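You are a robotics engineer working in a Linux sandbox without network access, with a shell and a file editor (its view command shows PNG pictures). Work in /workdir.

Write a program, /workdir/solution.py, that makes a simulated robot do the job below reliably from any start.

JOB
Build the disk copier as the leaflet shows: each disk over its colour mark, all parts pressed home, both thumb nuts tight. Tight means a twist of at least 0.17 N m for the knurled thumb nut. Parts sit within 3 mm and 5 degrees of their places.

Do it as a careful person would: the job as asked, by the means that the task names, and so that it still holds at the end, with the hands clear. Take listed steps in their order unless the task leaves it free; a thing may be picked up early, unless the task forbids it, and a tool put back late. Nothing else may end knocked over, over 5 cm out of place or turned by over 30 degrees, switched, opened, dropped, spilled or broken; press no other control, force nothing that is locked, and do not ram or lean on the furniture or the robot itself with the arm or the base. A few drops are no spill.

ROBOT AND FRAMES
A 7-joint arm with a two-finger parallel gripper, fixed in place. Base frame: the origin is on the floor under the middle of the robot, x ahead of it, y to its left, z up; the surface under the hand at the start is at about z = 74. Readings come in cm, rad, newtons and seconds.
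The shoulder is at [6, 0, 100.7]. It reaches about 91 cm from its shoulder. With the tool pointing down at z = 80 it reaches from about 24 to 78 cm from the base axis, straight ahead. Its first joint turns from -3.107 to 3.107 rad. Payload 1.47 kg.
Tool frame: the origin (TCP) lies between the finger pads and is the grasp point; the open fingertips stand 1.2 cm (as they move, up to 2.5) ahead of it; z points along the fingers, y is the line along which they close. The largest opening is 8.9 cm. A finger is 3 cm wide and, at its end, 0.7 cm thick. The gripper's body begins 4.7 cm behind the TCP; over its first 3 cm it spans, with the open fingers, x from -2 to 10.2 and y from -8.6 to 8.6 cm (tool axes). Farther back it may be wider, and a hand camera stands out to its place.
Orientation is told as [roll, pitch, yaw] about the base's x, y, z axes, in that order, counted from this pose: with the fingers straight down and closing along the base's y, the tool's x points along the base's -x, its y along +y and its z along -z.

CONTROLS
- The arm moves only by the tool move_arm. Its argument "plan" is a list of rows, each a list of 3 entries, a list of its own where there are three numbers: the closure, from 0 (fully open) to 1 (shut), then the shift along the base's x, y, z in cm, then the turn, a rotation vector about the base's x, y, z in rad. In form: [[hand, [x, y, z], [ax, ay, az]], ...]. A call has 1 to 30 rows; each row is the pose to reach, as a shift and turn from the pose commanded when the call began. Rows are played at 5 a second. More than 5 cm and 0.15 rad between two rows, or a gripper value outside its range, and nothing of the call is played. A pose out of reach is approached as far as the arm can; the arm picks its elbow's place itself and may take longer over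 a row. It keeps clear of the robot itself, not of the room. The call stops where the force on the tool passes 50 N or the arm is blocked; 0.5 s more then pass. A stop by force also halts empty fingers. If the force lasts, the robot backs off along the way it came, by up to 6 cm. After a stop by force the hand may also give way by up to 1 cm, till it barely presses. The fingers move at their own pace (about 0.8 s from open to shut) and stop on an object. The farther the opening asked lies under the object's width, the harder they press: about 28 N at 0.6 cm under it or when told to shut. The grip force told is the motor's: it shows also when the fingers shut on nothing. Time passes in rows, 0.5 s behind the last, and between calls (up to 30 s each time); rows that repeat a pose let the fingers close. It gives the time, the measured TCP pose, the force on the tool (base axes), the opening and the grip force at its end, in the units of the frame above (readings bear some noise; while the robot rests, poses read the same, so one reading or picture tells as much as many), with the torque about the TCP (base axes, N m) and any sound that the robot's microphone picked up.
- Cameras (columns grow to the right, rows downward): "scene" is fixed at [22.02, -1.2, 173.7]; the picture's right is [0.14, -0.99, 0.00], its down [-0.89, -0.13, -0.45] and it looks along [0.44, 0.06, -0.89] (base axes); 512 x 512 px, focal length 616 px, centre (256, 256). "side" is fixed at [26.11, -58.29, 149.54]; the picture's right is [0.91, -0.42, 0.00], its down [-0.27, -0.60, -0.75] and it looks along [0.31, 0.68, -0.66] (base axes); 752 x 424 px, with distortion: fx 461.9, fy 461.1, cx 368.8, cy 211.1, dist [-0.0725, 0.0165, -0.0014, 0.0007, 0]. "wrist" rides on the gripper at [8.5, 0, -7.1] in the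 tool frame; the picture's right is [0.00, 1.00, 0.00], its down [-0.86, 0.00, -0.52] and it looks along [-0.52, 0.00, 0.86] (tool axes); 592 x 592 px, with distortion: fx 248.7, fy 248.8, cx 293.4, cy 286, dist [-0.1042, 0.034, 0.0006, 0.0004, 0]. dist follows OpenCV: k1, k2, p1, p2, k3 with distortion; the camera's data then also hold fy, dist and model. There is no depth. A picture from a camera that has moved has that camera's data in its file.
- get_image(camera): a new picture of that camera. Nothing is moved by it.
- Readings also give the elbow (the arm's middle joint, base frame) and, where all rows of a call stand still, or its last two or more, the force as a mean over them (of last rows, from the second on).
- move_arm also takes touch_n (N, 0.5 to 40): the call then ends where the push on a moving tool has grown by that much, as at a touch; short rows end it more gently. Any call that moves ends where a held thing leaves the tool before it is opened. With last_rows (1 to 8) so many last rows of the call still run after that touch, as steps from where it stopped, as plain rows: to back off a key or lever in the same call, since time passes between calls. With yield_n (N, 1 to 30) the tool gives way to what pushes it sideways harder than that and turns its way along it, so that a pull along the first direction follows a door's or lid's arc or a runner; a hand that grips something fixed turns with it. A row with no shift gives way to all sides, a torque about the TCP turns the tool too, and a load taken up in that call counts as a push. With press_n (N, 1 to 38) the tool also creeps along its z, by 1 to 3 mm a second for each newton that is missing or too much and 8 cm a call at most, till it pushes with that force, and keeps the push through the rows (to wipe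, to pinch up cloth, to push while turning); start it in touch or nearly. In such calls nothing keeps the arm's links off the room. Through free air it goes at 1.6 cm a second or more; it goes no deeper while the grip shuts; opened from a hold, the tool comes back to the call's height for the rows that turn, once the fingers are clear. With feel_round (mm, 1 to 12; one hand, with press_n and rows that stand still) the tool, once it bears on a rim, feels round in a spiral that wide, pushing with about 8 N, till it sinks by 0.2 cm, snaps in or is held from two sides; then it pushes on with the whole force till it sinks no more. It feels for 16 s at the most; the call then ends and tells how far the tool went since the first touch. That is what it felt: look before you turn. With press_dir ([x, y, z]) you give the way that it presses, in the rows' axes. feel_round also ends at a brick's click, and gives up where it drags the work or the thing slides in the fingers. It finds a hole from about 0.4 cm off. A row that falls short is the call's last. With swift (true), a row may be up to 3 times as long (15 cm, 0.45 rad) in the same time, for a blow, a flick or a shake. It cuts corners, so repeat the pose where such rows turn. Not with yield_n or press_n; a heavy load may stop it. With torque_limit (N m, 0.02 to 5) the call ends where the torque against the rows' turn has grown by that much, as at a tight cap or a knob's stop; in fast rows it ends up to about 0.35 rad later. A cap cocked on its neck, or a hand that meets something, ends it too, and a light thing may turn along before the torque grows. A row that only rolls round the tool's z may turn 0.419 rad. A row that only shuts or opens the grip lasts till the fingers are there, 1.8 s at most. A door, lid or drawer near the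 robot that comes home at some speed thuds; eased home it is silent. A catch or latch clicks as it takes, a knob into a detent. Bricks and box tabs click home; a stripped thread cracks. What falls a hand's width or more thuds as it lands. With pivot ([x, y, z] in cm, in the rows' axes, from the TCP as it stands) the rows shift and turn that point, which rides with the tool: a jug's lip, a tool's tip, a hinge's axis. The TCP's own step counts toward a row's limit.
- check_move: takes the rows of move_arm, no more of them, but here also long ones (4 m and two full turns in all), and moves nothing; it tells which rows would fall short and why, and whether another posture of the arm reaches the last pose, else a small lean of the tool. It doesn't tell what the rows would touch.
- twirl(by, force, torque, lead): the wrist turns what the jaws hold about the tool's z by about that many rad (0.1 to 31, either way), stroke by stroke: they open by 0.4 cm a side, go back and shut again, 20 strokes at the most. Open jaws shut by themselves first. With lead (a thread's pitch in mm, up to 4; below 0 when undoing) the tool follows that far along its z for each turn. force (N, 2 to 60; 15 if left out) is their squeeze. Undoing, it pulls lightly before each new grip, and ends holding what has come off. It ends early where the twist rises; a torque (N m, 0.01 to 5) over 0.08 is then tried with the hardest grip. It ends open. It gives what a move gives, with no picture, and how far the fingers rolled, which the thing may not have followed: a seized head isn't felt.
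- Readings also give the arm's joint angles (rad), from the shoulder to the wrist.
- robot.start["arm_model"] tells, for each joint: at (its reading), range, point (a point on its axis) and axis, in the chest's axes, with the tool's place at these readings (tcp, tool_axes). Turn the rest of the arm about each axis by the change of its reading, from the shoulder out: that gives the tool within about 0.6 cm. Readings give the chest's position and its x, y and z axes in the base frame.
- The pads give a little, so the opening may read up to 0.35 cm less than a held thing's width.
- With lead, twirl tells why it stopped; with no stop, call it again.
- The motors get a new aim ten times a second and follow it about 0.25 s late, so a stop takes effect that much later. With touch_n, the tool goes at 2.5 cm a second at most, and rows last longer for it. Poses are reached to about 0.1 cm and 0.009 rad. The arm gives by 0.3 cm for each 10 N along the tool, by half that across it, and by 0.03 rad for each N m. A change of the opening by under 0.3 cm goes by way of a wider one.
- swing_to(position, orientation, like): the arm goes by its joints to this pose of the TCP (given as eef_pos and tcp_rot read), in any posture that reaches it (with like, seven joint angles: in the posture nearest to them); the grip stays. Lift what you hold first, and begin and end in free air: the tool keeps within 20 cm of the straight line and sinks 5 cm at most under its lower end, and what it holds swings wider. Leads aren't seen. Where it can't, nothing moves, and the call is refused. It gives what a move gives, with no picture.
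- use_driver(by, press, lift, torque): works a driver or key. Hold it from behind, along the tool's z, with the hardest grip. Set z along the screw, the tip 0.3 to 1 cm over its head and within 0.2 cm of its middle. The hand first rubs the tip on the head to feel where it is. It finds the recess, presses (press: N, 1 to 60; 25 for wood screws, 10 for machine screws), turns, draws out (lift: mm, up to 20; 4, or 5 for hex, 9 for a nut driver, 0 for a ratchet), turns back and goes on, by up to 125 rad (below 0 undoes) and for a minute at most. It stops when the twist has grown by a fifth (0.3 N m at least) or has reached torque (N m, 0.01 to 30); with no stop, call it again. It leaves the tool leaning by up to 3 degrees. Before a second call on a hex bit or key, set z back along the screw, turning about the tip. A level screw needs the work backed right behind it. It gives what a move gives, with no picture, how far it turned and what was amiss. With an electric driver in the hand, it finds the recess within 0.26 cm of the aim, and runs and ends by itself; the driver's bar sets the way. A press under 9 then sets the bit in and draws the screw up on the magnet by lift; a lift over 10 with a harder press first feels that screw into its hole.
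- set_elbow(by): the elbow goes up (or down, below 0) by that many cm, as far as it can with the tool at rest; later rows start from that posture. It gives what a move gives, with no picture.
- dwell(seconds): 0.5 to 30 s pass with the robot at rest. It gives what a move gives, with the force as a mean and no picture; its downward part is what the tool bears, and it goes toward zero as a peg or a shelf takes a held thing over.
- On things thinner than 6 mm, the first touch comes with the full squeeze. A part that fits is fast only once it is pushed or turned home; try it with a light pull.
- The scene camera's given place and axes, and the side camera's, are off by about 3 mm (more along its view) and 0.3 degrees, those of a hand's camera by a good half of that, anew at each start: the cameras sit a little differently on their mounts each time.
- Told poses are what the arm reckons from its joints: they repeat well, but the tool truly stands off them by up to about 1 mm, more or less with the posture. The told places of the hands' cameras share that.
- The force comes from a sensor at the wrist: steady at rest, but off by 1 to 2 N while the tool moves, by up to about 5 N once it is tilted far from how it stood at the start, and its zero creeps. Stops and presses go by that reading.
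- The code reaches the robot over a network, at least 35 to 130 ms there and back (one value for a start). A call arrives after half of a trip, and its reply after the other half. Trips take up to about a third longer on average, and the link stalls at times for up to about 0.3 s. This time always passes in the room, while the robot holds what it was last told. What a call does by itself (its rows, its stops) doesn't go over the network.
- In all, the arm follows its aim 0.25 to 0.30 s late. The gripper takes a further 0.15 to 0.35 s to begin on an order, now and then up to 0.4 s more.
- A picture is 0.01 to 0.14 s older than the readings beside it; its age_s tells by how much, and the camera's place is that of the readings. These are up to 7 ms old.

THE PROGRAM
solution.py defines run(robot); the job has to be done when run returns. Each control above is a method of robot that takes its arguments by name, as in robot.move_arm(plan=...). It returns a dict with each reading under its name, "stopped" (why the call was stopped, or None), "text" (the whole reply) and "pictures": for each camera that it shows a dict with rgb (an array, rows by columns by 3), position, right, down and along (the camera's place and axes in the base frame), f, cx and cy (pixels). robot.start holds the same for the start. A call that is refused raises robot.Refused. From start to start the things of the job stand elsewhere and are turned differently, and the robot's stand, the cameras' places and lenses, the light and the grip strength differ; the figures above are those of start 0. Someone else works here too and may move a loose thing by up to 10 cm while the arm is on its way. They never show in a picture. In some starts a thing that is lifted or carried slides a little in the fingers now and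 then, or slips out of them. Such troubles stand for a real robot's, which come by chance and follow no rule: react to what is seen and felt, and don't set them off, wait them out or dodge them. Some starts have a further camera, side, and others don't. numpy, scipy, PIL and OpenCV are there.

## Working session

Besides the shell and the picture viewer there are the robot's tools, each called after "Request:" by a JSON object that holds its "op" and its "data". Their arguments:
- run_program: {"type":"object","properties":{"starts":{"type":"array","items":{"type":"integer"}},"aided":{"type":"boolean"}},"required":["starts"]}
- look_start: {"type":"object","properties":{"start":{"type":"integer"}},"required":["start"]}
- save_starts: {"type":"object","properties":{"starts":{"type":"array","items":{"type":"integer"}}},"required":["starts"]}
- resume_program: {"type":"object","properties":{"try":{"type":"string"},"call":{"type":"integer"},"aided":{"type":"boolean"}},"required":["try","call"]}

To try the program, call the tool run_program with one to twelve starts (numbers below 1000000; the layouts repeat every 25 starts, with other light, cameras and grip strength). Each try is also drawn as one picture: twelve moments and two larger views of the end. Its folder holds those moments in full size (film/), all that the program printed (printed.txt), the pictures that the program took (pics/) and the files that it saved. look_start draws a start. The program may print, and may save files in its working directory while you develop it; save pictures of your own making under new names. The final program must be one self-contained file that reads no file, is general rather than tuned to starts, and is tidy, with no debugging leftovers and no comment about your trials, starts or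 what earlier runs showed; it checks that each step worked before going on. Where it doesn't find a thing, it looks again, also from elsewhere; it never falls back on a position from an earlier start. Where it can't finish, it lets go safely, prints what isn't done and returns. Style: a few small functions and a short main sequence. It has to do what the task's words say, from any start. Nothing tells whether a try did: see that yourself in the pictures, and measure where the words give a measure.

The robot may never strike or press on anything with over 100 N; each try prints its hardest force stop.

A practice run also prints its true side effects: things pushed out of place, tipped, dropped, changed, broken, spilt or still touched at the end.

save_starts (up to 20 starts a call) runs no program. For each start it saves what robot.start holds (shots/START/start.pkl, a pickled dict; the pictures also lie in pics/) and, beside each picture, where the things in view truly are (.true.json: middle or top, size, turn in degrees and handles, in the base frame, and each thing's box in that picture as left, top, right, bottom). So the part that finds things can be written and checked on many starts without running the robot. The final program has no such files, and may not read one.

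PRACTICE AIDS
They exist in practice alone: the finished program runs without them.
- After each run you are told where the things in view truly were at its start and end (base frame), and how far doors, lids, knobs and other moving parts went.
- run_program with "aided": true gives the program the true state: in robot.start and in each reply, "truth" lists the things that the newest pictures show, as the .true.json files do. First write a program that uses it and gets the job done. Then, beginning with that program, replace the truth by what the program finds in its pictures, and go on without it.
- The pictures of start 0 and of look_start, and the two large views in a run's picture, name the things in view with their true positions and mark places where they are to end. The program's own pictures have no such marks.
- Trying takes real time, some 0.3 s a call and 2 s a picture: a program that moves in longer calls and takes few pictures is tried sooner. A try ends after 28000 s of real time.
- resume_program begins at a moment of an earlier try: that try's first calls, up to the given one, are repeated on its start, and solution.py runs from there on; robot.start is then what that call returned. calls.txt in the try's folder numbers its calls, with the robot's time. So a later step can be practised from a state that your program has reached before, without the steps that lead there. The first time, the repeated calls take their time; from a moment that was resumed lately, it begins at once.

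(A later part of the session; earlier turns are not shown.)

```bash
cd /workdir && cat src/10_geometry.py src/20_parts.py
```

```text
"""Builds the disk copier: finds the parts, fits them in the leaflet's order, tightens the nuts.

Lengths are in cm, angles in rad. A pose is a 4 x 4 matrix; a part's frame has its origin in the
middle of its underside and the axes of the copier's base when the part is fitted.
"""
import itertools
from collections import namedtuple

import cv2
import numpy as np
from scipy import ndimage, optimize
from scipy.spatial.transform import Rotation

PI = np.pi
X, Y, Z = np.eye(3)
DOWN = np.diag([-1.0, 1.0, -1.0, 1.0])
RANDOM = np.random.default_rng(0)
BOX_EDGES = [(i, i | bit) for i in range(8) for bit in (1, 2, 4) if not i & bit]


class Trouble(Exception):
    """A step did not work."""


# ---------------------------------------------------------------- geometry

def shift(*offset):
    pose = np.eye(4)
    pose[:3, 3] = np.hstack(offset)
    return pose


def turn(vector):
    pose = np.eye(4)
    pose[:3, :3] = Rotation.from_rotvec(vector).as_matrix()
    return pose


def flat(x, y, z, yaw):
    return shift(x, y, z) @ turn(yaw * Z)


def frame(origin, axes):
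    pose = shift(origin)
    u, _, vt = np.linalg.svd(np.transpose(axes))
    pose[:3, :3] = u @ vt
    return pose


def inverse(pose):
    return np.linalg.inv(pose)


def apply(pose, points):
    return np.asarray(points) @ pose[:3, :3].T + pose[:3, 3]


def unit(vectors):
    return vectors / (np.linalg.norm(vectors, axis=-1, keepdims=True) + 1e-12)


def rotation_between(a, b):
    return Rotation.from_matrix(b[..., :3, :3] @ np.swapaxes(a[..., :3, :3], -1, -2)).as_rotvec()


def step_between(a, b):
    """The shift and the turn that lead from one pose to another."""
    return np.r_[(b - a)[:3, 3], rotation_between(a, b)]


def nearly(a, b, distance, angle):
    return (np.linalg.norm((a - b)[..., :3, 3], axis=-1) < distance) & (np.linalg.norm(rotation_between(a, b), axis=-1) < angle)


def heading(vector):
    return np.arctan2(vector[..., 1], vector[..., 0])


def wrap(angle):
    return (angle + PI) % (2 * PI) - PI


class Boxes(namedtuple("Boxes", "poses halves")):
    """A solid made of boxes."""

    def at(self, pose):
        return Boxes(pose @ self.poses, self.halves)

    def corners(self):
        signs = np.array(list(itertools.product((-1, 1), repeat=3)))
        local = signs * self.halves[:, None]
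        return (local @ self.poses[:, :3, :3].swapaxes(1, 2) + self.poses[:, None, :3, 3]).reshape(-1, 3)


def union(solids):
    solids = list(solids)
    return Boxes(np.concatenate([s.poses for s in solids]), np.concatenate([s.halves for s in solids]))


def box(x, y, z):
    """The box that spans three ranges; a single number stands for the range from minus it to it."""
    spans = np.array([(-r, r) if np.isscalar(r) else sorted(r) for r in (x, y, z)], float)
    return Boxes(shift(spans.mean(1))[None], np.diff(spans).T / 2)


def cylinder(radius, z, x=0.0, y=0.0):
    slat = box(radius * np.cos(PI / 8), radius * np.sin(PI / 8), z)
    return union(slat.at(flat(x, y, 0, k * PI / 4)) for k in range(4))


def span(solid):
    heights = solid.corners()[:, 2]
    return heights.min(), heights.max()


def distances(points, solid):
    """How far each point is from each of a solid's boxes."""
    axes = solid.poses[:, :3, :3]
    local = (points @ np.hstack(axes)).reshape(*points.shape[:-1], len(axes), 3) - np.einsum("oi,oij->oj", solid.poses[:, :3, 3], axes)
    return np.linalg.norm(np.maximum(abs(local) - solid.halves, 0), axis=-1)


def gap(poses, halves, others, reach=1.5):
    """For each of n placings of a solid, given as (n, m, 4, 4) poses, its distance from others."""
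    n, m, o = np.nonzero(distances(poses[..., :3, 3], others) < np.linalg.norm(halves, axis=1)[:, None] + reach)
    a, b = poses[n, m, :3, :3].swapaxes(1, 2), others.poses[o, :3, :3].swapaxes(1, 2)
    axes = np.concatenate([a, b, unit(np.cross(a[:, :, None], b[:, None]).reshape(-1, 9, 3) + 1e-6 * a[:, :1])], axis=1)
    apart = (abs(axes @ (poses[n, m] - others.poses[o])[:, :3, 3:]) - abs(axes @ a.swapaxes(1, 2)) @ halves[m, :, None]
             - abs(axes @ b.swapaxes(1, 2)) @ others.halves[o, :, None])
    result = np.full(len(poses), reach)
    np.minimum.at(result, n, apart[..., 0].max(axis=1, initial=-99))
    return result


def ray_hits(origins, steps, solids, shrink=0.0):
    """The share of each step at which it enters the first of the solids; inf where it meets none."""
    axes = solids.poses[:, :3, :3]
    start = np.einsum("...oi,oij->...oj", np.asarray(origins)[..., None, :] - solids.poses[:, :3, 3], axes)
    step = np.einsum("...i,oij->...oj", steps, axes) + 1e-12
    halves = np.maximum(solids.halves - shrink, 0)
    near, far = (-np.sign(step) * halves - start) / step, (np.sign(step) * halves - start) / step
    enter, leave = near.max(-1), far.min(-1)
    return np.where((enter < leave) & (enter > 0), enter, np.inf).min(-1)


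def outline(solid):
    """The edges of a solid's boxes, as pairs of points."""
    edges = solid.corners().reshape(-1, 8, 3)[:, BOX_EDGES].reshape(-1, 2, 3)
    edges = np.unique(edges.round(4), axis=0)
    return edges[np.linalg.norm(edges[:, 1] - edges[:, 0], axis=1) > 1e-3]


def ring(radius, x, y, z, count=12):
    angles = np.linspace(0, 2 * PI, count + 1)
    radius = radius / np.cos(PI / count)
    points = np.c_[x + radius * np.cos(angles), y + radius * np.sin(angles), np.full(count + 1, z)]
    return np.stack([points[:-1], points[1:]], axis=1)


# ---------------------------------------------------------------- the kit

# solid: what it fills; edges: what shows of it; grips: solids with the axis to pinch them along;
# alike: the turns that leave it the same; marks: eight points on its top that lack its colour, and eight that have it.
Shape = namedtuple("Shape", "solid edges colour grips alike marks", defaults=((), (np.eye(4),), np.zeros((0, 3))))
HALF_TURNS = [turn(k * PI * Z) for k in range(2)]
QUARTER_TURNS = [turn(k * PI / 2 * Z) for k in range(4)]
ATTITUDES = [turn(k * PI / 2 * axis) for k, axis in ((0, X), (1, X), (-1, X), (1, Y), (-1, Y), (2, X))]
DISK_COLOURS = ("red", "orange", "yellow", "green", "blue", "white")
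NUTS, WALLS = ("left nut", "right nut"), ("front wall", "back wall")
LOOSE = ("fan", "power module", "heat sink", *NUTS)
LEAFLETS = ("first leaflet", "second leaflet", "third leaflet")
DISK_X = -5.02 + 1.7 * np.arange(6)
POST_X, POST_TOP, STUD_TOP = 12.0, 14.7, 15.9
TABLE, BOARD, SLAB, RESTS = 74.0, 2.48, 1.8, 1.2
WIDEST = 8.9
PITCH = 0.08

# Where each part ends on the base, in the leaflet's order; mouth is the height at which it enters, and glides
# is how far above its seat it may be left to its guides where the fingers have no room farther down.
Seat = namedtuple("Seat", "x y z yaw mouth snaps glides", defaults=(False, 0))
SEATS = {
    "power module": Seat(9.8, -2.8, 2.7, 0, 3.1, True), "heat sink": Seat(9.8, 2.8, 2.7, 0, 3.1, True),
    "outer memory": Seat(7.5, 0, 2.7, 0, 3.2, True), "inner memory": Seat(5.6, 0, 2.7, 0, 3.2, True),
    "fan": Seat(-7.43, 0, 2.5, 0, 3.7),
    "boot stick": Seat(-11.35, -3.41, 2.7, 0, 3.3, True), "dust filter": Seat(-9.82, 0, 2.5, 0, 3.85),
    "front wall": Seat(-0.77, -3.72, 1.1, PI, 2.5), "back wall": Seat(-0.77, 3.72, 1.1, 0, 2.5),
    **{f"{colour} disk": Seat(x, 0, 3.12, 0, 9.9, True, 1.3) for colour, x in zip(DISK_COLOURS, DISK_X)},
    "top bar": Seat(0, 0, POST_TOP, 0, STUD_TOP, False, 0.6),
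    "left nut": Seat(-POST_X, 0, POST_TOP + 0.6, 0, STUD_TOP),
    "right nut": Seat(POST_X, 0, POST_TOP + 0.6, 0, STUD_TOP),
}


def edges_of(*solids):
    return np.concatenate([outline(solid) for solid in solids])


def patch(x, y, z, half_x, half_y):
    return box((x - half_x, x + half_x), (y - half_y, y + half_y), (z, z))


def face_ring(radius, x, z):
    return ring(radius, 0, z, x, 16)[..., [2, 0, 1]]


def base_shape():
    rims = [(9.8, 2.8, 3.09, 1.48, 1.49), (9.8, -2.8, 3.07, 1.4, 1.79), (7.5, 0, 3.16, 0.37, 3.69),
            (5.6, 0, 3.16, 0.37, 3.69), (-7.52, 0, 3.65, 0.97, 3.31), (-9.9, 0, 3.83, 0.485, 3.41),
            (-11.47, -3.44, 3.29, 0.46, 0.9)]
    marks = [patch(x, -4.68, BOARD, 0.5, 0.37) for x in DISK_X]
    tongues = [patch(x, -0.7, 3.045, 0.11, 1.51) for x in DISK_X]
    slots = [patch(-0.78, y, BOARD, 5.25, 0.22) for y in (-3.77, 3.77)]
    body = box(12.91, 4.95, (0, BOARD - 0.03))
    sockets = [box((x - a, x + a), (y - b, y + b), (0, z)) for x, y, z, a, b in rims]
    posts = [cylinder(r, (0, z), x) for x in (-POST_X, POST_X) for r, z in ((0.63, POST_TOP), (0.27, STUD_TOP))]
    rings = [ring(r, x, 0, z) for x in (-POST_X, POST_X) for r, z in ((0.6, POST_TOP), (0.15, STUD_TOP))]
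    edges = edges_of(body, *marks, *tongues, *slots, *(patch(*rim) for rim in rims))
    return Shape(union([body, *sockets, *posts]), np.concatenate([edges, *rings]), "dark")


def block_shape(x, y, z, colour, alike, prints=()):
    body = box(x / 2, y / 2, z)
    grips = [(body, axis) for axis in range(3) if 2 * body.halves[0, axis] < WIDEST - 1]
    return Shape(body, np.concatenate([outline(body), *prints]), colour, grips, alike)


def tabbed_shape(thick, wide, high, tab, top, colour, alike, prints):
    """A plate with a tab on its upper edge."""
    body, lug = box(thick / 2, wide / 2, (0, high)), box(thick / 2, tab, (high, top))
    path = [(-wide / 2, 0), (-wide / 2, high), (tab[0], high), (tab[0], top), (tab[1], top), (tab[1], high),
            (wide / 2, high), (wide / 2, 0)]
    a, b = (np.c_[np.full(8, side * thick / 2), path] for side in (-1, 1))
    edges = [np.stack(pair, axis=1) for pair in ((a, b), (a, np.roll(a, 1, 0)), (b, np.roll(b, 1, 0)))]
    both = union([body, lug])
    return Shape(both, np.concatenate(edges + prints), colour, [(body, 1), (lug, 1), (both, 0)], alike)


def disk_shape(colour):
    panels = [box((x, x), 3.09, (0.3, 9.3)) for x in (-0.47, 0.47)] + [box((0.47, 0.47), 2.6, (2.55, 8.46))]
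    look = "pale" if colour == "white" else f"{colour} frame"
    return tabbed_shape(0.94, 7.0, 10.0, (-2.86, -0.56), 11.47, look, [np.eye(4)], [edges_of(*panels)])


def power_shape():
    caps = [ring(0.39, 0, y, 1.8, 8) for y in (-0.7, 0.7)]
    marks = np.concatenate([ring(r, 0, y, 1.8, 4)[:, 0] for r in (0.1, 0.47) for y in (-0.7, 0.7)])
    return block_shape(2.2, 3.0, (0, 1.8), "black", HALF_TURNS, caps)._replace(marks=marks)


def sink_shape():
    rows = (-0.78, -0.26, 0.26, 0.78)
    slits = union(box((1.2, 1.2), (y - 0.08, y + 0.08), (0.4, 2.0)) for y in rows)
    sides = [outline(slits.at(quarter)) for quarter in QUARTER_TURNS]
    tops = [outline(patch(0, y, 2.0, 1.2, 0.08).at(quarter)) for y in rows for quarter in QUARTER_TURNS[:2]]
    return block_shape(2.4, 2.4, (0, 2.0), "gold", QUARTER_TURNS, sides + tops)


def memory_shape():
    card = box(0.06, 3.4, (0, 3.0))
    chips = [box(0.14, (y - 0.66, y + 0.66), (0.9, 2.78)) for y in (-2.47, -0.83, 0.83, 2.47)]
    contacts = [box(0.07, y, (0, 0.5)) for y in ((-3.25, 0.85), (1.05, 3.25))]
    body = box(0.15, 3.4, (0, 3.0))
    return Shape(union([card, *chips]), edges_of(card, *chips, *contacts), "black", [(body, 1), (body, 0)])


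def stick_shape():
    plug = box(0.22, 0.6, (0, 1.14))
    shape = block_shape(0.78, 1.64, (1.14, 4.46), "purple", HALF_TURNS, [outline(plug)])
    return shape._replace(solid=union([shape.solid, plug]))


def wall_shape():
    plate = box(5.2, 0.2, (0, 8.8))
    ribs = [box((max(x - 0.3, -5.2), min(x + 0.3, 5.2)), (-0.6, -0.1), (2.2, 8.25)) for x in np.arange(-3, 4) * 1.7]
    edges = np.concatenate([outline(plate), np.minimum(edges_of(*ribs), (9, -0.2, 9))])
    seams = (abs(edges[..., 0].mean(1)) > 5.1) & (edges[..., 1] == -0.2).all(1)
    return Shape(union([plate, *ribs]), edges[~seams], "grey", [(box(5.2, (-0.6, 0.2), (0, 8.8)), 1)])


def nut_shape():
    rings = [ring(r, 0, 0, z, count) for z in (0, 1.2) for r, count in ((1.2, 16), (0.26, 6))]
    body = cylinder(1.2, (0, 1.2))
    return Shape(body, np.concatenate(rings), "gold", [(box(0.4, 1.2, (0, 1.2)), 1), (body, 2)],
                 [turn(k * PI / 6 * Z) for k in range(6)], np.concatenate([ring(r, 0, 0, 1.2, 8)[:, 0] for r in (0.08, 0.7)]))


def slab_shape(*prints):
    body = box(7.34, 13.45, (0, SLAB))
    return Shape(body, edges_of(body, *prints), "beige")


def leaflet_shape():
    sheet = box(21, (0, 0.3), (0, 29.7)).at(turn(-0.51 * X))
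    return Shape(sheet, outline(sheet), "paper")


SHAPES = {
    **dict.fromkeys(LEAFLETS, leaflet_shape()),
    "battery": Shape(box(11.4, 3.1, (0, 3.1)), None, "dark"),
    "cell holder": Shape(union([box(1.85, 4.25, (0, 1.4)), box(1.0, 3.4, (1.4, 2.5))]), None, "pink"),
    "bar rests": Shape(union([box(7.75, 1, (-RESTS, -0.8)), *(box((x - 0.6, x + 0.6), 3, (-RESTS, 0)) for x in (-7.75, 7.75))]),
                       None, "beige"),
    "base": base_shape(),
    "rack": slab_shape(),
    "tray": slab_shape(patch(-4.5, 7.0, SLAB, 0.79, 3.07)),
    "power module": power_shape(),
    "heat sink": sink_shape(),
    "outer memory": memory_shape(), "inner memory": memory_shape(),
    "fan": block_shape(1.5, 6.0, (0, 6.0), "black", HALF_TURNS,
                       [face_ring(r, side * x, 3.0) for r, x in ((2.77, 0.75), (1.05, 0.75)) for side in (-1, 1)]),
    "boot stick": stick_shape(),
    "dust filter": tabbed_shape(0.46, 6.16, 6.18, (-1.06, 1.06), 7.78, "white", HALF_TURNS,
                                [face_ring(2.67, x, 3.0) for x in (-0.23, 0.23)]),
    "back wall": wall_shape(), "front wall": wall_shape(),
    **{f"{colour} disk": disk_shape(colour) for colour in DISK_COLOURS},
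    "top bar": block_shape(26.2, 4.78, (0, 0.6), "dark", HALF_TURNS,
                           [ring(0.33, x, 0, 0.6, 8) for x in (-POST_X, POST_X)]),
    "left nut": nut_shape(), "right nut": nut_shape(),
}

MARKS = np.array([[(x + k, -4.68, BOARD) for k in (-0.2, 0, 0.2)] for x in DISK_X])      # the base's colour marks
RACK_FRONT = box(7.34, (-13.45, 5.5), (0, SLAB))      # what the disks leave in sight of the rack

# The slots of the rack and the tray, in their frames.
FAN_SLOT = flat(-4.5, 7.0, 0.4, 0)
DISK_SLOTS = [flat(x, 9.0, 0.4, 0) for x in 2.4 * (np.arange(6) - 2.5)]
SLOTS = {
    "back wall": ("rack", flat(0, 0.5, 0.4, 0)), "front wall": ("rack", flat(0, -5.0, 0.4, 0)),
    "dust filter": ("rack", flat(0, -11.0, 0.4, PI / 2)), "boot stick": ("tray", flat(-5.0, -9.5, 1.0, 0)),
    "inner memory": ("tray", flat(0.5, 7.0, 0.8, 0)), "outer memory": ("tray", flat(4.5, 7.0, 0.8, 0)),
}


LENS = frame([8.5, 0, -7.05], [Y, [-0.856, 0, -0.517], [-0.517, 0, 0.856]])      # the camera in the tool frame


def fingertip(opening):
    """How far the fingertips stand ahead of the TCP."""
    return np.sqrt(5.14 ** 2 - (opening / 2 - 1) ** 2) - 2.59


def hand_solid(inner, outer=None):
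    """The gripper and its camera in the tool frame, for all openings from inner to outer."""
    outer = inner if outer is None else outer
    tip, a, b = max(fingertip(inner), fingertip(outer)), inner / 2, outer / 2
    finger = union([box(1.5, (a, b + 0.7), (tip - 4.7, tip)), box(0.85, (a, b + 1.4), (tip - 4.7, tip - 1.0)),
                    box(1.4, (a, b + 1.7), (-5, tip - 3.9)), box(1.4, (a, b + 3.3), (-6, tip - 5.0)),
                    box(1.4, (a, 5.1 + 0.41 * outer), (-9, tip - 6.0))])
    body = [box((-2.1, 3.0), 5.2, (-7.7, -4.7)), box((-2.6, 3.2), 5.2, (-10, -7.7)), box((-3.1, 3.5), 5.0, (-12.5, -10)),
            box(3.75, 4.7, (-29, -12.5)), box((-5.7, -3), 1.55, (-11.4, -8.15)),
            box((7.0, 10.8), 1.5, (-10.4, -6.4)), box((3, 8), 0.6, (-12.8, -9))]
    return union([finger, finger.at(turn(PI * Z)), *body])
```

```bash
cd /workdir && cat src/30_vision.py src/35_find.py
```

```text
# ---------------------------------------------------------------- pictures

GAMMA = 2.2
LIGHT = (np.arange(256, dtype=np.float32) / 255) ** GAMMA      # the light that each pixel value stands for


class View:
    """A picture with its camera; hand is the solid that hides part of it."""

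    def __init__(self, picture, hand=None):
        u, _, vt = np.linalg.svd(np.array([picture[k] for k in ("right", "down", "along")]).T)
        self.told = shift(picture["position"])
        self.told[:3, :3] = u @ vt
        self.pose, self.hand = self.told, hand
        self.focal = np.array([picture["f"], picture.get("fy", picture["f"])])
        self.centre = np.array([picture["cx"], picture["cy"]]) - 0.5
        self.dist = picture.get("dist", np.zeros(5))
        self.rgb = np.ascontiguousarray(picture["rgb"], np.uint8)
        self.eye = self.pose[:3, 3]

    def correct(self, mount):
        self.pose = self.told @ mount
        self.eye = self.pose[:3, 3]
        return self

    def project(self, points):
        local = (points - self.eye) @ self.pose[:3, :3]
        depth = np.maximum(local[..., 2], 1e-3)
        x, y = local[..., 0] / depth, local[..., 1] / depth
        k1, k2, p1, p2, k3 = self.dist
        r = x * x + y * y
        bend = 1 + r * (k1 + r * (k2 + r * k3))
        bent = [x * bend + 2 * p1 * x * y + p2 * (r + 2 * x * x), y * bend + p1 * (r + 2 * y * y) + 2 * p2 * x * y]
        return np.clip(np.stack(bent, -1) * self.focal + self.centre, -1e4, 1e4)

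    def frames(self, points, border=3):
        pixels = self.project(points)
        return ((pixels > border) & (pixels < np.array(self.rgb.shape[1::-1]) - 1 - border)).all(-1)

    def shows(self, points, solids):
        solids = solids if self.hand is None else union([solids, self.hand])
        seen = self.frames(points)
        seen[seen] = ray_hits(self.eye, points[seen] - self.eye, solids, 0.01) > 0.999
        return seen


def sample(image, pixels):
    grid = pixels.reshape(len(pixels), -1, 2).astype(np.float32)
    values = cv2.remap(image, grid, None, cv2.INTER_LINEAR, borderMode=cv2.BORDER_REPLICATE)
    return values.reshape(pixels.shape[:-1] + image.shape[2:])


def edge_points(edges, spacing):
    """Points along the edges, and the edges' directions there."""
    along = edges[:, 1] - edges[:, 0]
    counts = np.maximum(2, np.round(np.linalg.norm(along, axis=1) / spacing)).astype(int)
    which = np.repeat(np.arange(len(edges)), counts)
    share = np.concatenate([(np.arange(c) + 0.5) / c for c in counts])
    return edges[which, 0] + along[which] * share[:, None], unit(along[which])


STEP = 0.5      # px between the samples of an edge profile


def edge_profiles(view, points, tangents, width):
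    """How strong an edge the picture has beside each point, from 0 to 1, and the way across it."""
    pixels = view.project(points)
    along = unit(view.project(points + 0.01 * tangents) - pixels)
    across = along[:, ::-1] * (1, -1)
    offsets = np.arange(-width - 1, width + 2) * STEP
    line = pixels[:, None] + offsets[:, None] * across[:, None]
    light = sample(cv2.LUT(view.rgb, LIGHT), np.stack([line + k * along[:, None] for k in (-1, 0, 1)], 1)).mean(1)
    level = ndimage.maximum_filter1d(light.mean(-1), 13, axis=1)[:, 1:-1] + 1e-4
    steps = np.linalg.norm(light[:, 2:] - light[:, :-2], axis=-1)
    return steps / (1.1 * level + 0.35 * level ** (1 - 1 / GAMMA)), across


Match = namedtuple("Match", "pose share count")      # share: of its edge points, how many were found


def twist(centre, amounts):
    """The motion by a shift and a turn about a centre."""
    return shift(centre + amounts[:3]) @ turn(amounts[3:]) @ shift(-centre)


def loose(xy, yaw, z=0.02, lean=0.001):
    """How far off a standing thing's pose may be: one row for each way that it can move."""
    return np.diag([xy, xy, z, lean, lean, yaw])


def sliding(shape, pose, share, least):
    """How far off a part may be that can have slid along each of its sides, by a share of its size."""
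    doubt = loose(0, 0.02, 0, 0.02)
    doubt[:3, :3] = (np.maximum(share * shape.solid.halves[0], least) * pose[:3, :3]).T
    return doubt


def observe(views, points, tangents, solids, motions, scale):
    """Edge profiles at the points that show, and the px by which each of the motions carries them."""
    shown = [(view, view.shows(points, solids)) for view in views]
    shown = [(view, seen) for view, seen in shown if seen.any()]
    if not shown:
        return np.zeros((0, 25)), np.zeros((0, len(motions)))
    slides = [np.stack([view.project(points[seen] + 1e-3 * m[seen]) - view.project(points[seen]) for m in motions], 1)
              * 1e3 for view, seen in shown]
    spread = scale * np.percentile(np.linalg.norm(np.concatenate(slides), axis=(1, 2)), 80)
    width = int(np.clip(2 * spread / STEP, 12, 120))
    found = [edge_profiles(view, points[seen], tangents[seen], width) for view, seen in shown]
    return (np.concatenate([strength for strength, _ in found]),
            np.concatenate([np.einsum("nki,ni->nk", s, across) for s, (_, across) in zip(slides, found)]))


def best_amounts(profiles, slopes, prior, scale):
    """A narrowing random search for the amounts of motion that bring most points on to edges."""
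    random = np.random.default_rng(0)
    telling = np.linalg.norm(slopes, axis=1)
    keep = random.permutation(np.flatnonzero(telling >= 0.15 * np.percentile(telling, 95)))[:900]
    support, slopes = profiles[keep] / (profiles[keep] + 0.15), slopes[keep] / STEP
    rows, middle = np.arange(len(support))[:, None], support.shape[1] // 2
    tries = np.zeros((1, len(prior)))
    for count, size in ((1500, 1.0), (500, 0.35), (300, 0.12), (200, 0.05)):
        blur = np.clip(0.2 * size * scale * np.median(np.linalg.norm(slopes, axis=1)), 0.6, 4)
        sharp = ndimage.gaussian_filter1d(support, blur, axis=1) - ndimage.gaussian_filter1d(support, 7, axis=1)
        sharp[:, [0, -1]] = 0
        fresh = tries[np.arange(count) % len(tries)] + size * scale * random.normal(size=(count, len(prior)))
        tries = np.concatenate([tries, fresh])
        places = np.clip(np.rint(slopes @ tries.T).astype(int) + middle, 0, 2 * middle)
        scores = sharp[rows, places].mean(0) * np.exp(-0.02 * ((tries + prior) ** 2).sum(1))
        tries = tries[np.argsort(-scores)[:12]]
    return tries[0]


def nearest_edges(profiles):
    """For each profile, how many px off its nearest clear edge lies, and how clear it is."""
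    offsets = (np.arange(profiles.shape[1]) - profiles.shape[1] // 2) * STEP
    peaks = np.where(profiles >= ndimage.maximum_filter1d(profiles, 3, axis=1), profiles / (profiles + 0.15), 0)
    at = np.clip((peaks * np.exp(-offsets ** 2 / 4.5)).argmax(1), 1, len(offsets) - 2)
    rows = np.arange(len(profiles))
    a, b, c = (profiles[rows, at + k] for k in (-1, 0, 1))
    fine = np.clip((a - c) / (2 * (a - 2 * b + c) - 1e-9), -1, 1)
    return offsets[at] + fine * STEP, np.clip((b - 0.03) / 0.07, 0, 1)


def polish(offsets, weights, slopes, prior):
    """Robust least squares for the amounts of motion that close the offsets."""
    amounts = np.zeros(len(prior))
    for _ in range(8):
        w = weights / (1 + ((offsets - slopes @ amounts) / 0.6) ** 2)
        amounts = np.linalg.solve(slopes.T @ (w[:, None] * slopes) + 4 * np.eye(len(prior)),
                                  slopes.T @ (w * offsets) - 4 * prior)
    return amounts


def fit(shape, pose, views, others, doubt, centre=None, searches=(1.0, 0.3)):
    """Moves a shape, within the doubt about its pose, till its edges lie on those of the views."""
    length = np.linalg.norm(shape.edges[:, 1] - shape.edges[:, 0], axis=1).sum()
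    points, tangents = edge_points(shape.edges, np.clip(length / 500, 0.2, 0.6))
    centre = apply(pose, middle_of(shape)) if centre is None else centre
    total, now = np.zeros(len(doubt)), pose
    for scale in (*searches, 0, 0):
        world = apply(now, points)
        motions = [way[:3] + np.cross(way[3:], world - centre) for way in doubt]
        profiles, slopes = observe(views, world, tangents @ now[:3, :3].T, union([others, shape.solid.at(now)]),
                                   motions, scale)
        if len(profiles) < 12:
            return Match(pose, 0.0, 0)
        if scale:
            total += best_amounts(profiles, slopes, total, scale)
        else:
            offsets, weights = nearest_edges(profiles)
            amounts = polish(offsets, weights, slopes, total)
            total += amounts
        now = twist(centre, total @ doubt) @ pose
    return Match(now, float((weights * np.exp(-(offsets - slopes @ amounts) ** 2 / 1.0)).mean()), len(weights))


def middle_of(shape):
    corners = shape.solid.corners()
    return (corners.min(0) + corners.max(0)) / 2


# ---------------------------------------------------------------- finding things

# Redness and yellowness, their spread, and the range of the logarithm of lightness, with its softness.
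COLOURS = {
    "beige": (0.04, 0.15, 0.04, -1.1, 0.5, 0.1), "paper": (0.012, 0.045, 0.02, -0.25, 0.6, 0.08),
    "dark": (-0.05, -0.04, 0.14, -9, -0.6, 0.08), "black": (-0.02, -0.03, 0.1, -9, -0.85, 0.17),
    "gold": (0.2, 0.72, 0.24, -1.3, 0.6, 0.1), "purple": (0.27, -0.33, 0.16, -1.4, 0.4, 0.1),
    "pink": (0.24, 0.06, 0.08, -0.9, 0.4, 0.1), "grey": (-0.022, -0.042, 0.015, -0.45, 0.5, 0.08),
    "red": (0.95, 0.48, 0.25, -1.6, 0.3, 0.1), "orange": (0.62, 0.72, 0.2, -1.4, 0.4, 0.1),
    "yellow": (0.13, 0.9, 0.22, -1.2, 0.6, 0.1), "green": (-0.6, 0.25, 0.22, -1.6, 0.3, 0.1),
    "blue": (-0.24, -0.64, 0.21, -1.8, 0.3, 0.1), "white": (0.0, 0.02, 0.05, -0.3, 0.9, 0.1),
    "pale": (-0.01, 0.01, 0.042, -1.0, 0.9, 0.1),
}


def white_of(views):
    """The colour of the gripper's grey body, at the lightness of the room's lighter surfaces."""
    body = np.mean([np.median(view.rgb[-60:, 200:400], axis=(0, 1)) for view in views], axis=0)
    return body / body.mean() * np.percentile([view.rgb[:450:4, ::4].mean(-1) for view in views], 75)


def filled(layer):
    """A layer in which all that a frame of high values encloses is high as well."""
    frames = cv2.morphologyEx(np.uint8(layer > 0.5), cv2.MORPH_CLOSE, np.ones((5, 5), np.uint8))
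    for contour in cv2.findContours(frames, cv2.RETR_EXTERNAL, cv2.CHAIN_APPROX_SIMPLE)[0]:
        cv2.fillConvexPoly(layer, cv2.convexHull(contour), 1)
    return layer


def likeness(rgb, colour):
    """How much white-balanced pixels look of a colour, or framed by it, from 0 to 1."""
    if colour.endswith(" frame"):
        return filled(likeness(rgb, colour.split()[0]))
    redness, yellowness, spread, darkest, lightest, soft = COLOURS[colour]
    r, g, b = np.moveaxis(rgb, -1, 0)
    level = (r + g + b) / 3 + 0.045
    off = ((r - g) / level - redness) ** 2 + (((r + g) / 2 - b) / level - yellowness) ** 2
    light = np.log(level - 0.035)
    return np.exp(-(off / spread ** 2) ** 2 / 8) / (1 + np.exp((darkest - light) / soft) + np.exp((light - lightest) / soft))


def colour_layers(view, colour, white, covers):
    """For each pixel, its likeness to the colour and a weight: both are 0 where the hand or the covers are."""
    free = np.pad(np.ones(np.subtract(view.rgb.shape[:2], 2), np.float32), 1)
    solid = union([view.hand, *covers])
    ends = solid.corners().reshape(-1, 8, 3)[:, BOX_EDGES]
    points = np.linspace(ends[:, :, 0], ends[:, :, 1], 9, axis=1).reshape(len(ends), -1, 3)
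    for pixels, ahead in zip(view.project(points), (points - view.eye) @ view.pose[:3, 2] > 1):
        if ahead.any():
            cv2.fillConvexPoly(free, cv2.convexHull(pixels[ahead].astype(np.int32)), 0)
    return np.dstack([free * likeness(cv2.GaussianBlur(np.float32(view.rgb), None, 0.8) / np.float32(white), colour), free]).astype(np.float32)


def colour_at(points, sights):
    """How much points look of a colour, on average over the sights: views with their colour layers."""
    sums = sum(sample(layers, view.project(points)) for view, layers in sights)
    return sums[..., 0] / (sums[..., 1] + 0.7)


def probes(shape):
    """A shape's largest boxes, a width of border that suits it, and points just within them and at that width outside."""
    volumes = shape.solid.halves.prod(1)
    largest, random = np.argsort(-volumes)[:4], np.random.default_rng(0)
    body = Boxes(shape.solid.poses[largest], shape.solid.halves[largest])
    which = np.repeat(random.choice(len(largest), 24, p=volumes[largest] / volumes[largest].sum()), 4)
    surface = (random.uniform(-1, 1, (24, 1, 3)) * [(1, 1, 1), (1, -1, -1), (-1, 1, -1), (-1, -1, 1)]).reshape(-1, 3)
    surface /= abs(surface).max(1, keepdims=True)
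    border = np.clip(0.1 * body.halves.max() + 0.3, 0.45, 1.2)
    inner, outer = (np.einsum("kij,kj->ki", body.poses[which, :3, :3], surface * np.maximum(body.halves[which] + grow, 0))
                    + body.poses[which, :3, 3] for grow in (-0.35 * border, border))
    return body, border, inner[:48], outer


def contrast(shape, poses, sights):
    """For each pose, how much more of its colour shows within a shape's outline than round it, and how well its marks show."""
    body, border, inner, outer = probes(shape)
    points = np.r_[inner, outer, shape.marks] @ poses[:, :3, :3].swapaxes(1, 2) + poses[:, None, :3, 3]
    within, around, on_marks, by_marks = np.zeros((4, len(poses), 2))
    for view, layers in sights:
        eyes = np.einsum("nij,ni->nj", poses[:, :3, :3], view.eye - poses[:, :3, 3])[:, None]
        inside, outside, marks = np.split(sample(layers, view.project(points)), np.cumsum([len(inner), len(outer)]), axis=1)
        marks = marks * (unit(eyes - shape.marks)[..., 2:] > 0.25)
        within += inside.sum(1)
        around += (outside * (ray_hits(eyes, outer - eyes, body, -0.35 * border) == np.inf)[..., None]).sum(1)
        on_marks += marks[:, :8].sum(1)
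        by_marks += marks[:, 8:].sum(1)
    marked = (by_marks[:, 0] - on_marks[:, 0] - 0.15 * by_marks[:, 1]) / (by_marks[:, 1] + 8)
    return within[:, 0] / (within[:, 1] + 25) - (around[:, 0] + 3) / (around[:, 1] + 10) + np.minimum(marked, 0.45)


def moved(poses, centres, amounts):
    """Poses after shifts and turns about centres."""
    turns = Rotation.from_rotvec(amounts[:, 3:]).as_matrix()
    result = poses.copy()
    result[:, :3] = turns @ poses[:, :3]
    result[:, :3, 3] += centres + amounts[:, :3] - np.einsum("nij,nj->ni", turns, centres)
    return result


def climb(shape, poses, sights, doubt, others):
    """Lets the best of many poses climb, by steps within the doubt, to where the shape stands out most."""
    middle = np.r_[middle_of(shape), 1]
    core = Boxes(shape.solid.poses[:1], np.maximum(shape.solid.halves[:1] - 0.4, 0))

    def merit(poses):
        sunk = np.minimum(gap(poses[:, None] @ core.poses, core.halves, others, 0.0), 0)
        return contrast(shape, poses, sights) + 0.5 * sunk

    merits = merit(poses)
    for count, size in zip(len(poses) / 25 * 0.8 ** np.arange(12), 0.82 ** np.arange(12)):
        keep = np.argsort(-merits)[:int(count) + 2]
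        parents = np.repeat(poses[keep], 8, axis=0)
        young = moved(parents, (parents @ middle)[:, :3], size * RANDOM.normal(size=(len(parents), len(doubt))) @ doubt)
        family = np.concatenate([poses[keep, None], young.reshape(-1, 8, 4, 4)], axis=1)
        merits = np.c_[merits[keep], merit(young).reshape(-1, 8)]
        poses, merits = family[np.arange(len(keep)), merits.argmax(1)], merits.max(1)
    return poses[merits.argmax()], merits.max()


def search(shape, sights, points, others, rest=None, yaws=(-PI, PI), count=1500):
    """Where near the points a shape stands out most, and how much: in any attitude, or shifted and turned from a rest."""
    chances = colour_at(points, sights).ravel().astype(float) ** 3 + 1e-9
    spots = RANDOM.choice(points.reshape(-1, 3), count, p=chances / chances.sum())
    poses, step = np.tile(np.eye(4) if rest is None else rest, (count, 1, 1)), 0.25 + 0.15 * shape.solid.halves.max()
    if rest is None:
        poses[::2, :3, :3] = Rotation.random(count // 2, RANDOM).as_matrix()
    middles = (poses @ shape.solid.poses[0])[:, :3, 3]
    poses = moved(poses, middles, np.c_[(spots - middles) * (1, 1, rest is None), np.outer(RANDOM.uniform(*yaws, count), Z)])
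    return climb(shape, poses, sights, loose(step, 0.25, step, 0.2) if rest is None else loose(step, 0.15, 0, 0), others)


def lattice(centre, reach, heights, step):
    """Points on a grid round the origin of a frame, at some heights; reach: one number, or one for x and one for y."""
    xs, ys = (np.arange(-r, r + step / 2, step) for r in np.broadcast_to(reach, 2))
    return apply(centre, np.stack(np.meshgrid(xs, ys, heights), -1).reshape(len(ys), -1, 3))


def top_of(shape):
    """The middle of a shape's top."""
    corners = shape.solid.corners()
    return corners[corners[:, 2] > corners[:, 2].max() - 0.01].mean(0)


def resting(shape, spot, attitude):
    """The pose of a shape that lies on a spot in some attitude."""
    pose = attitude @ shift(-middle_of(shape))
    return shift(spot - span(shape.solid.at(pose))[0] * Z) @ pose


def locate(shape, spot, sights, others, floors):
    """How well a shape near a spot suits colours and edges, and its pose: flat on one of the floors, or leaning."""
    middle, views, leaning, roughs = middle_of(shape), [view for view, _ in sights], loose(0.2, 0.13, 0.2, 0.13), []
    for reach in shape.solid.halves.max() * np.array([1, 1, 0.5, 0.3, 0.3, 0.1, 0.1]):
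        roughs.append(search(shape, sights, lattice(shift(spot), reach, np.linspace(-0.3, 0.3, 3) * reach, reach / 4), others))
        roughs.sort(key=lambda rough: -rough[1])
        spot = apply(roughs[0][0], middle)
    rests = [resting(shape, spot * (1, 1, 0) + floor * Z, attitude) for floor in floors for attitude in ATTITUDES]
    starts = [(*search(shape, sights, spot[None, None], others, rest, count=150), loose(0.15, 0.08), 0.08)
              for rest in rests if abs(apply(rest, middle)[2] - spot[2]) < 1.2]
    poses = [pose for pose, _ in roughs[:3]]
    for vector in Rotation.create_group("O").as_rotvec():
        pose = poses[0] @ twist(middle, np.r_[0, 0, 0, vector])
        if not any(nearly(pose, other @ alike, 99, 0.1) for other in poses for alike in shape.alike):
            poses.append(pose)
    starts += [(pose, merit, leaning, 0) for pose, merit in zip(poses, contrast(shape, np.array(poses), sights))]

    def fitted(pose, doubt, bonus):
        match = fit(shape, pose, views, others, doubt)
        return contrast(shape, match.pose[None], sights)[0] + match.share + bonus + 0.05 * pose[2, 2], match.pose

    best = max(merit for _, merit, _, _ in starts)
    found = [fitted(pose, doubt, bonus) for pose, merit, doubt, bonus in starts if merit > best - 0.25]
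    for _ in range(2):
        pose = max(found, key=lambda entry: entry[0])[1]
        found += [fitted(pose @ twist(shape.solid.poses[0, :3, 3], np.r_[0, 0, 0, PI * axis]), sliding(shape, pose, 0.2, 0.1), 0)
                  for axis in (0 * X, X, Y, Z)]
    return max(found, key=lambda entry: entry[0])
```

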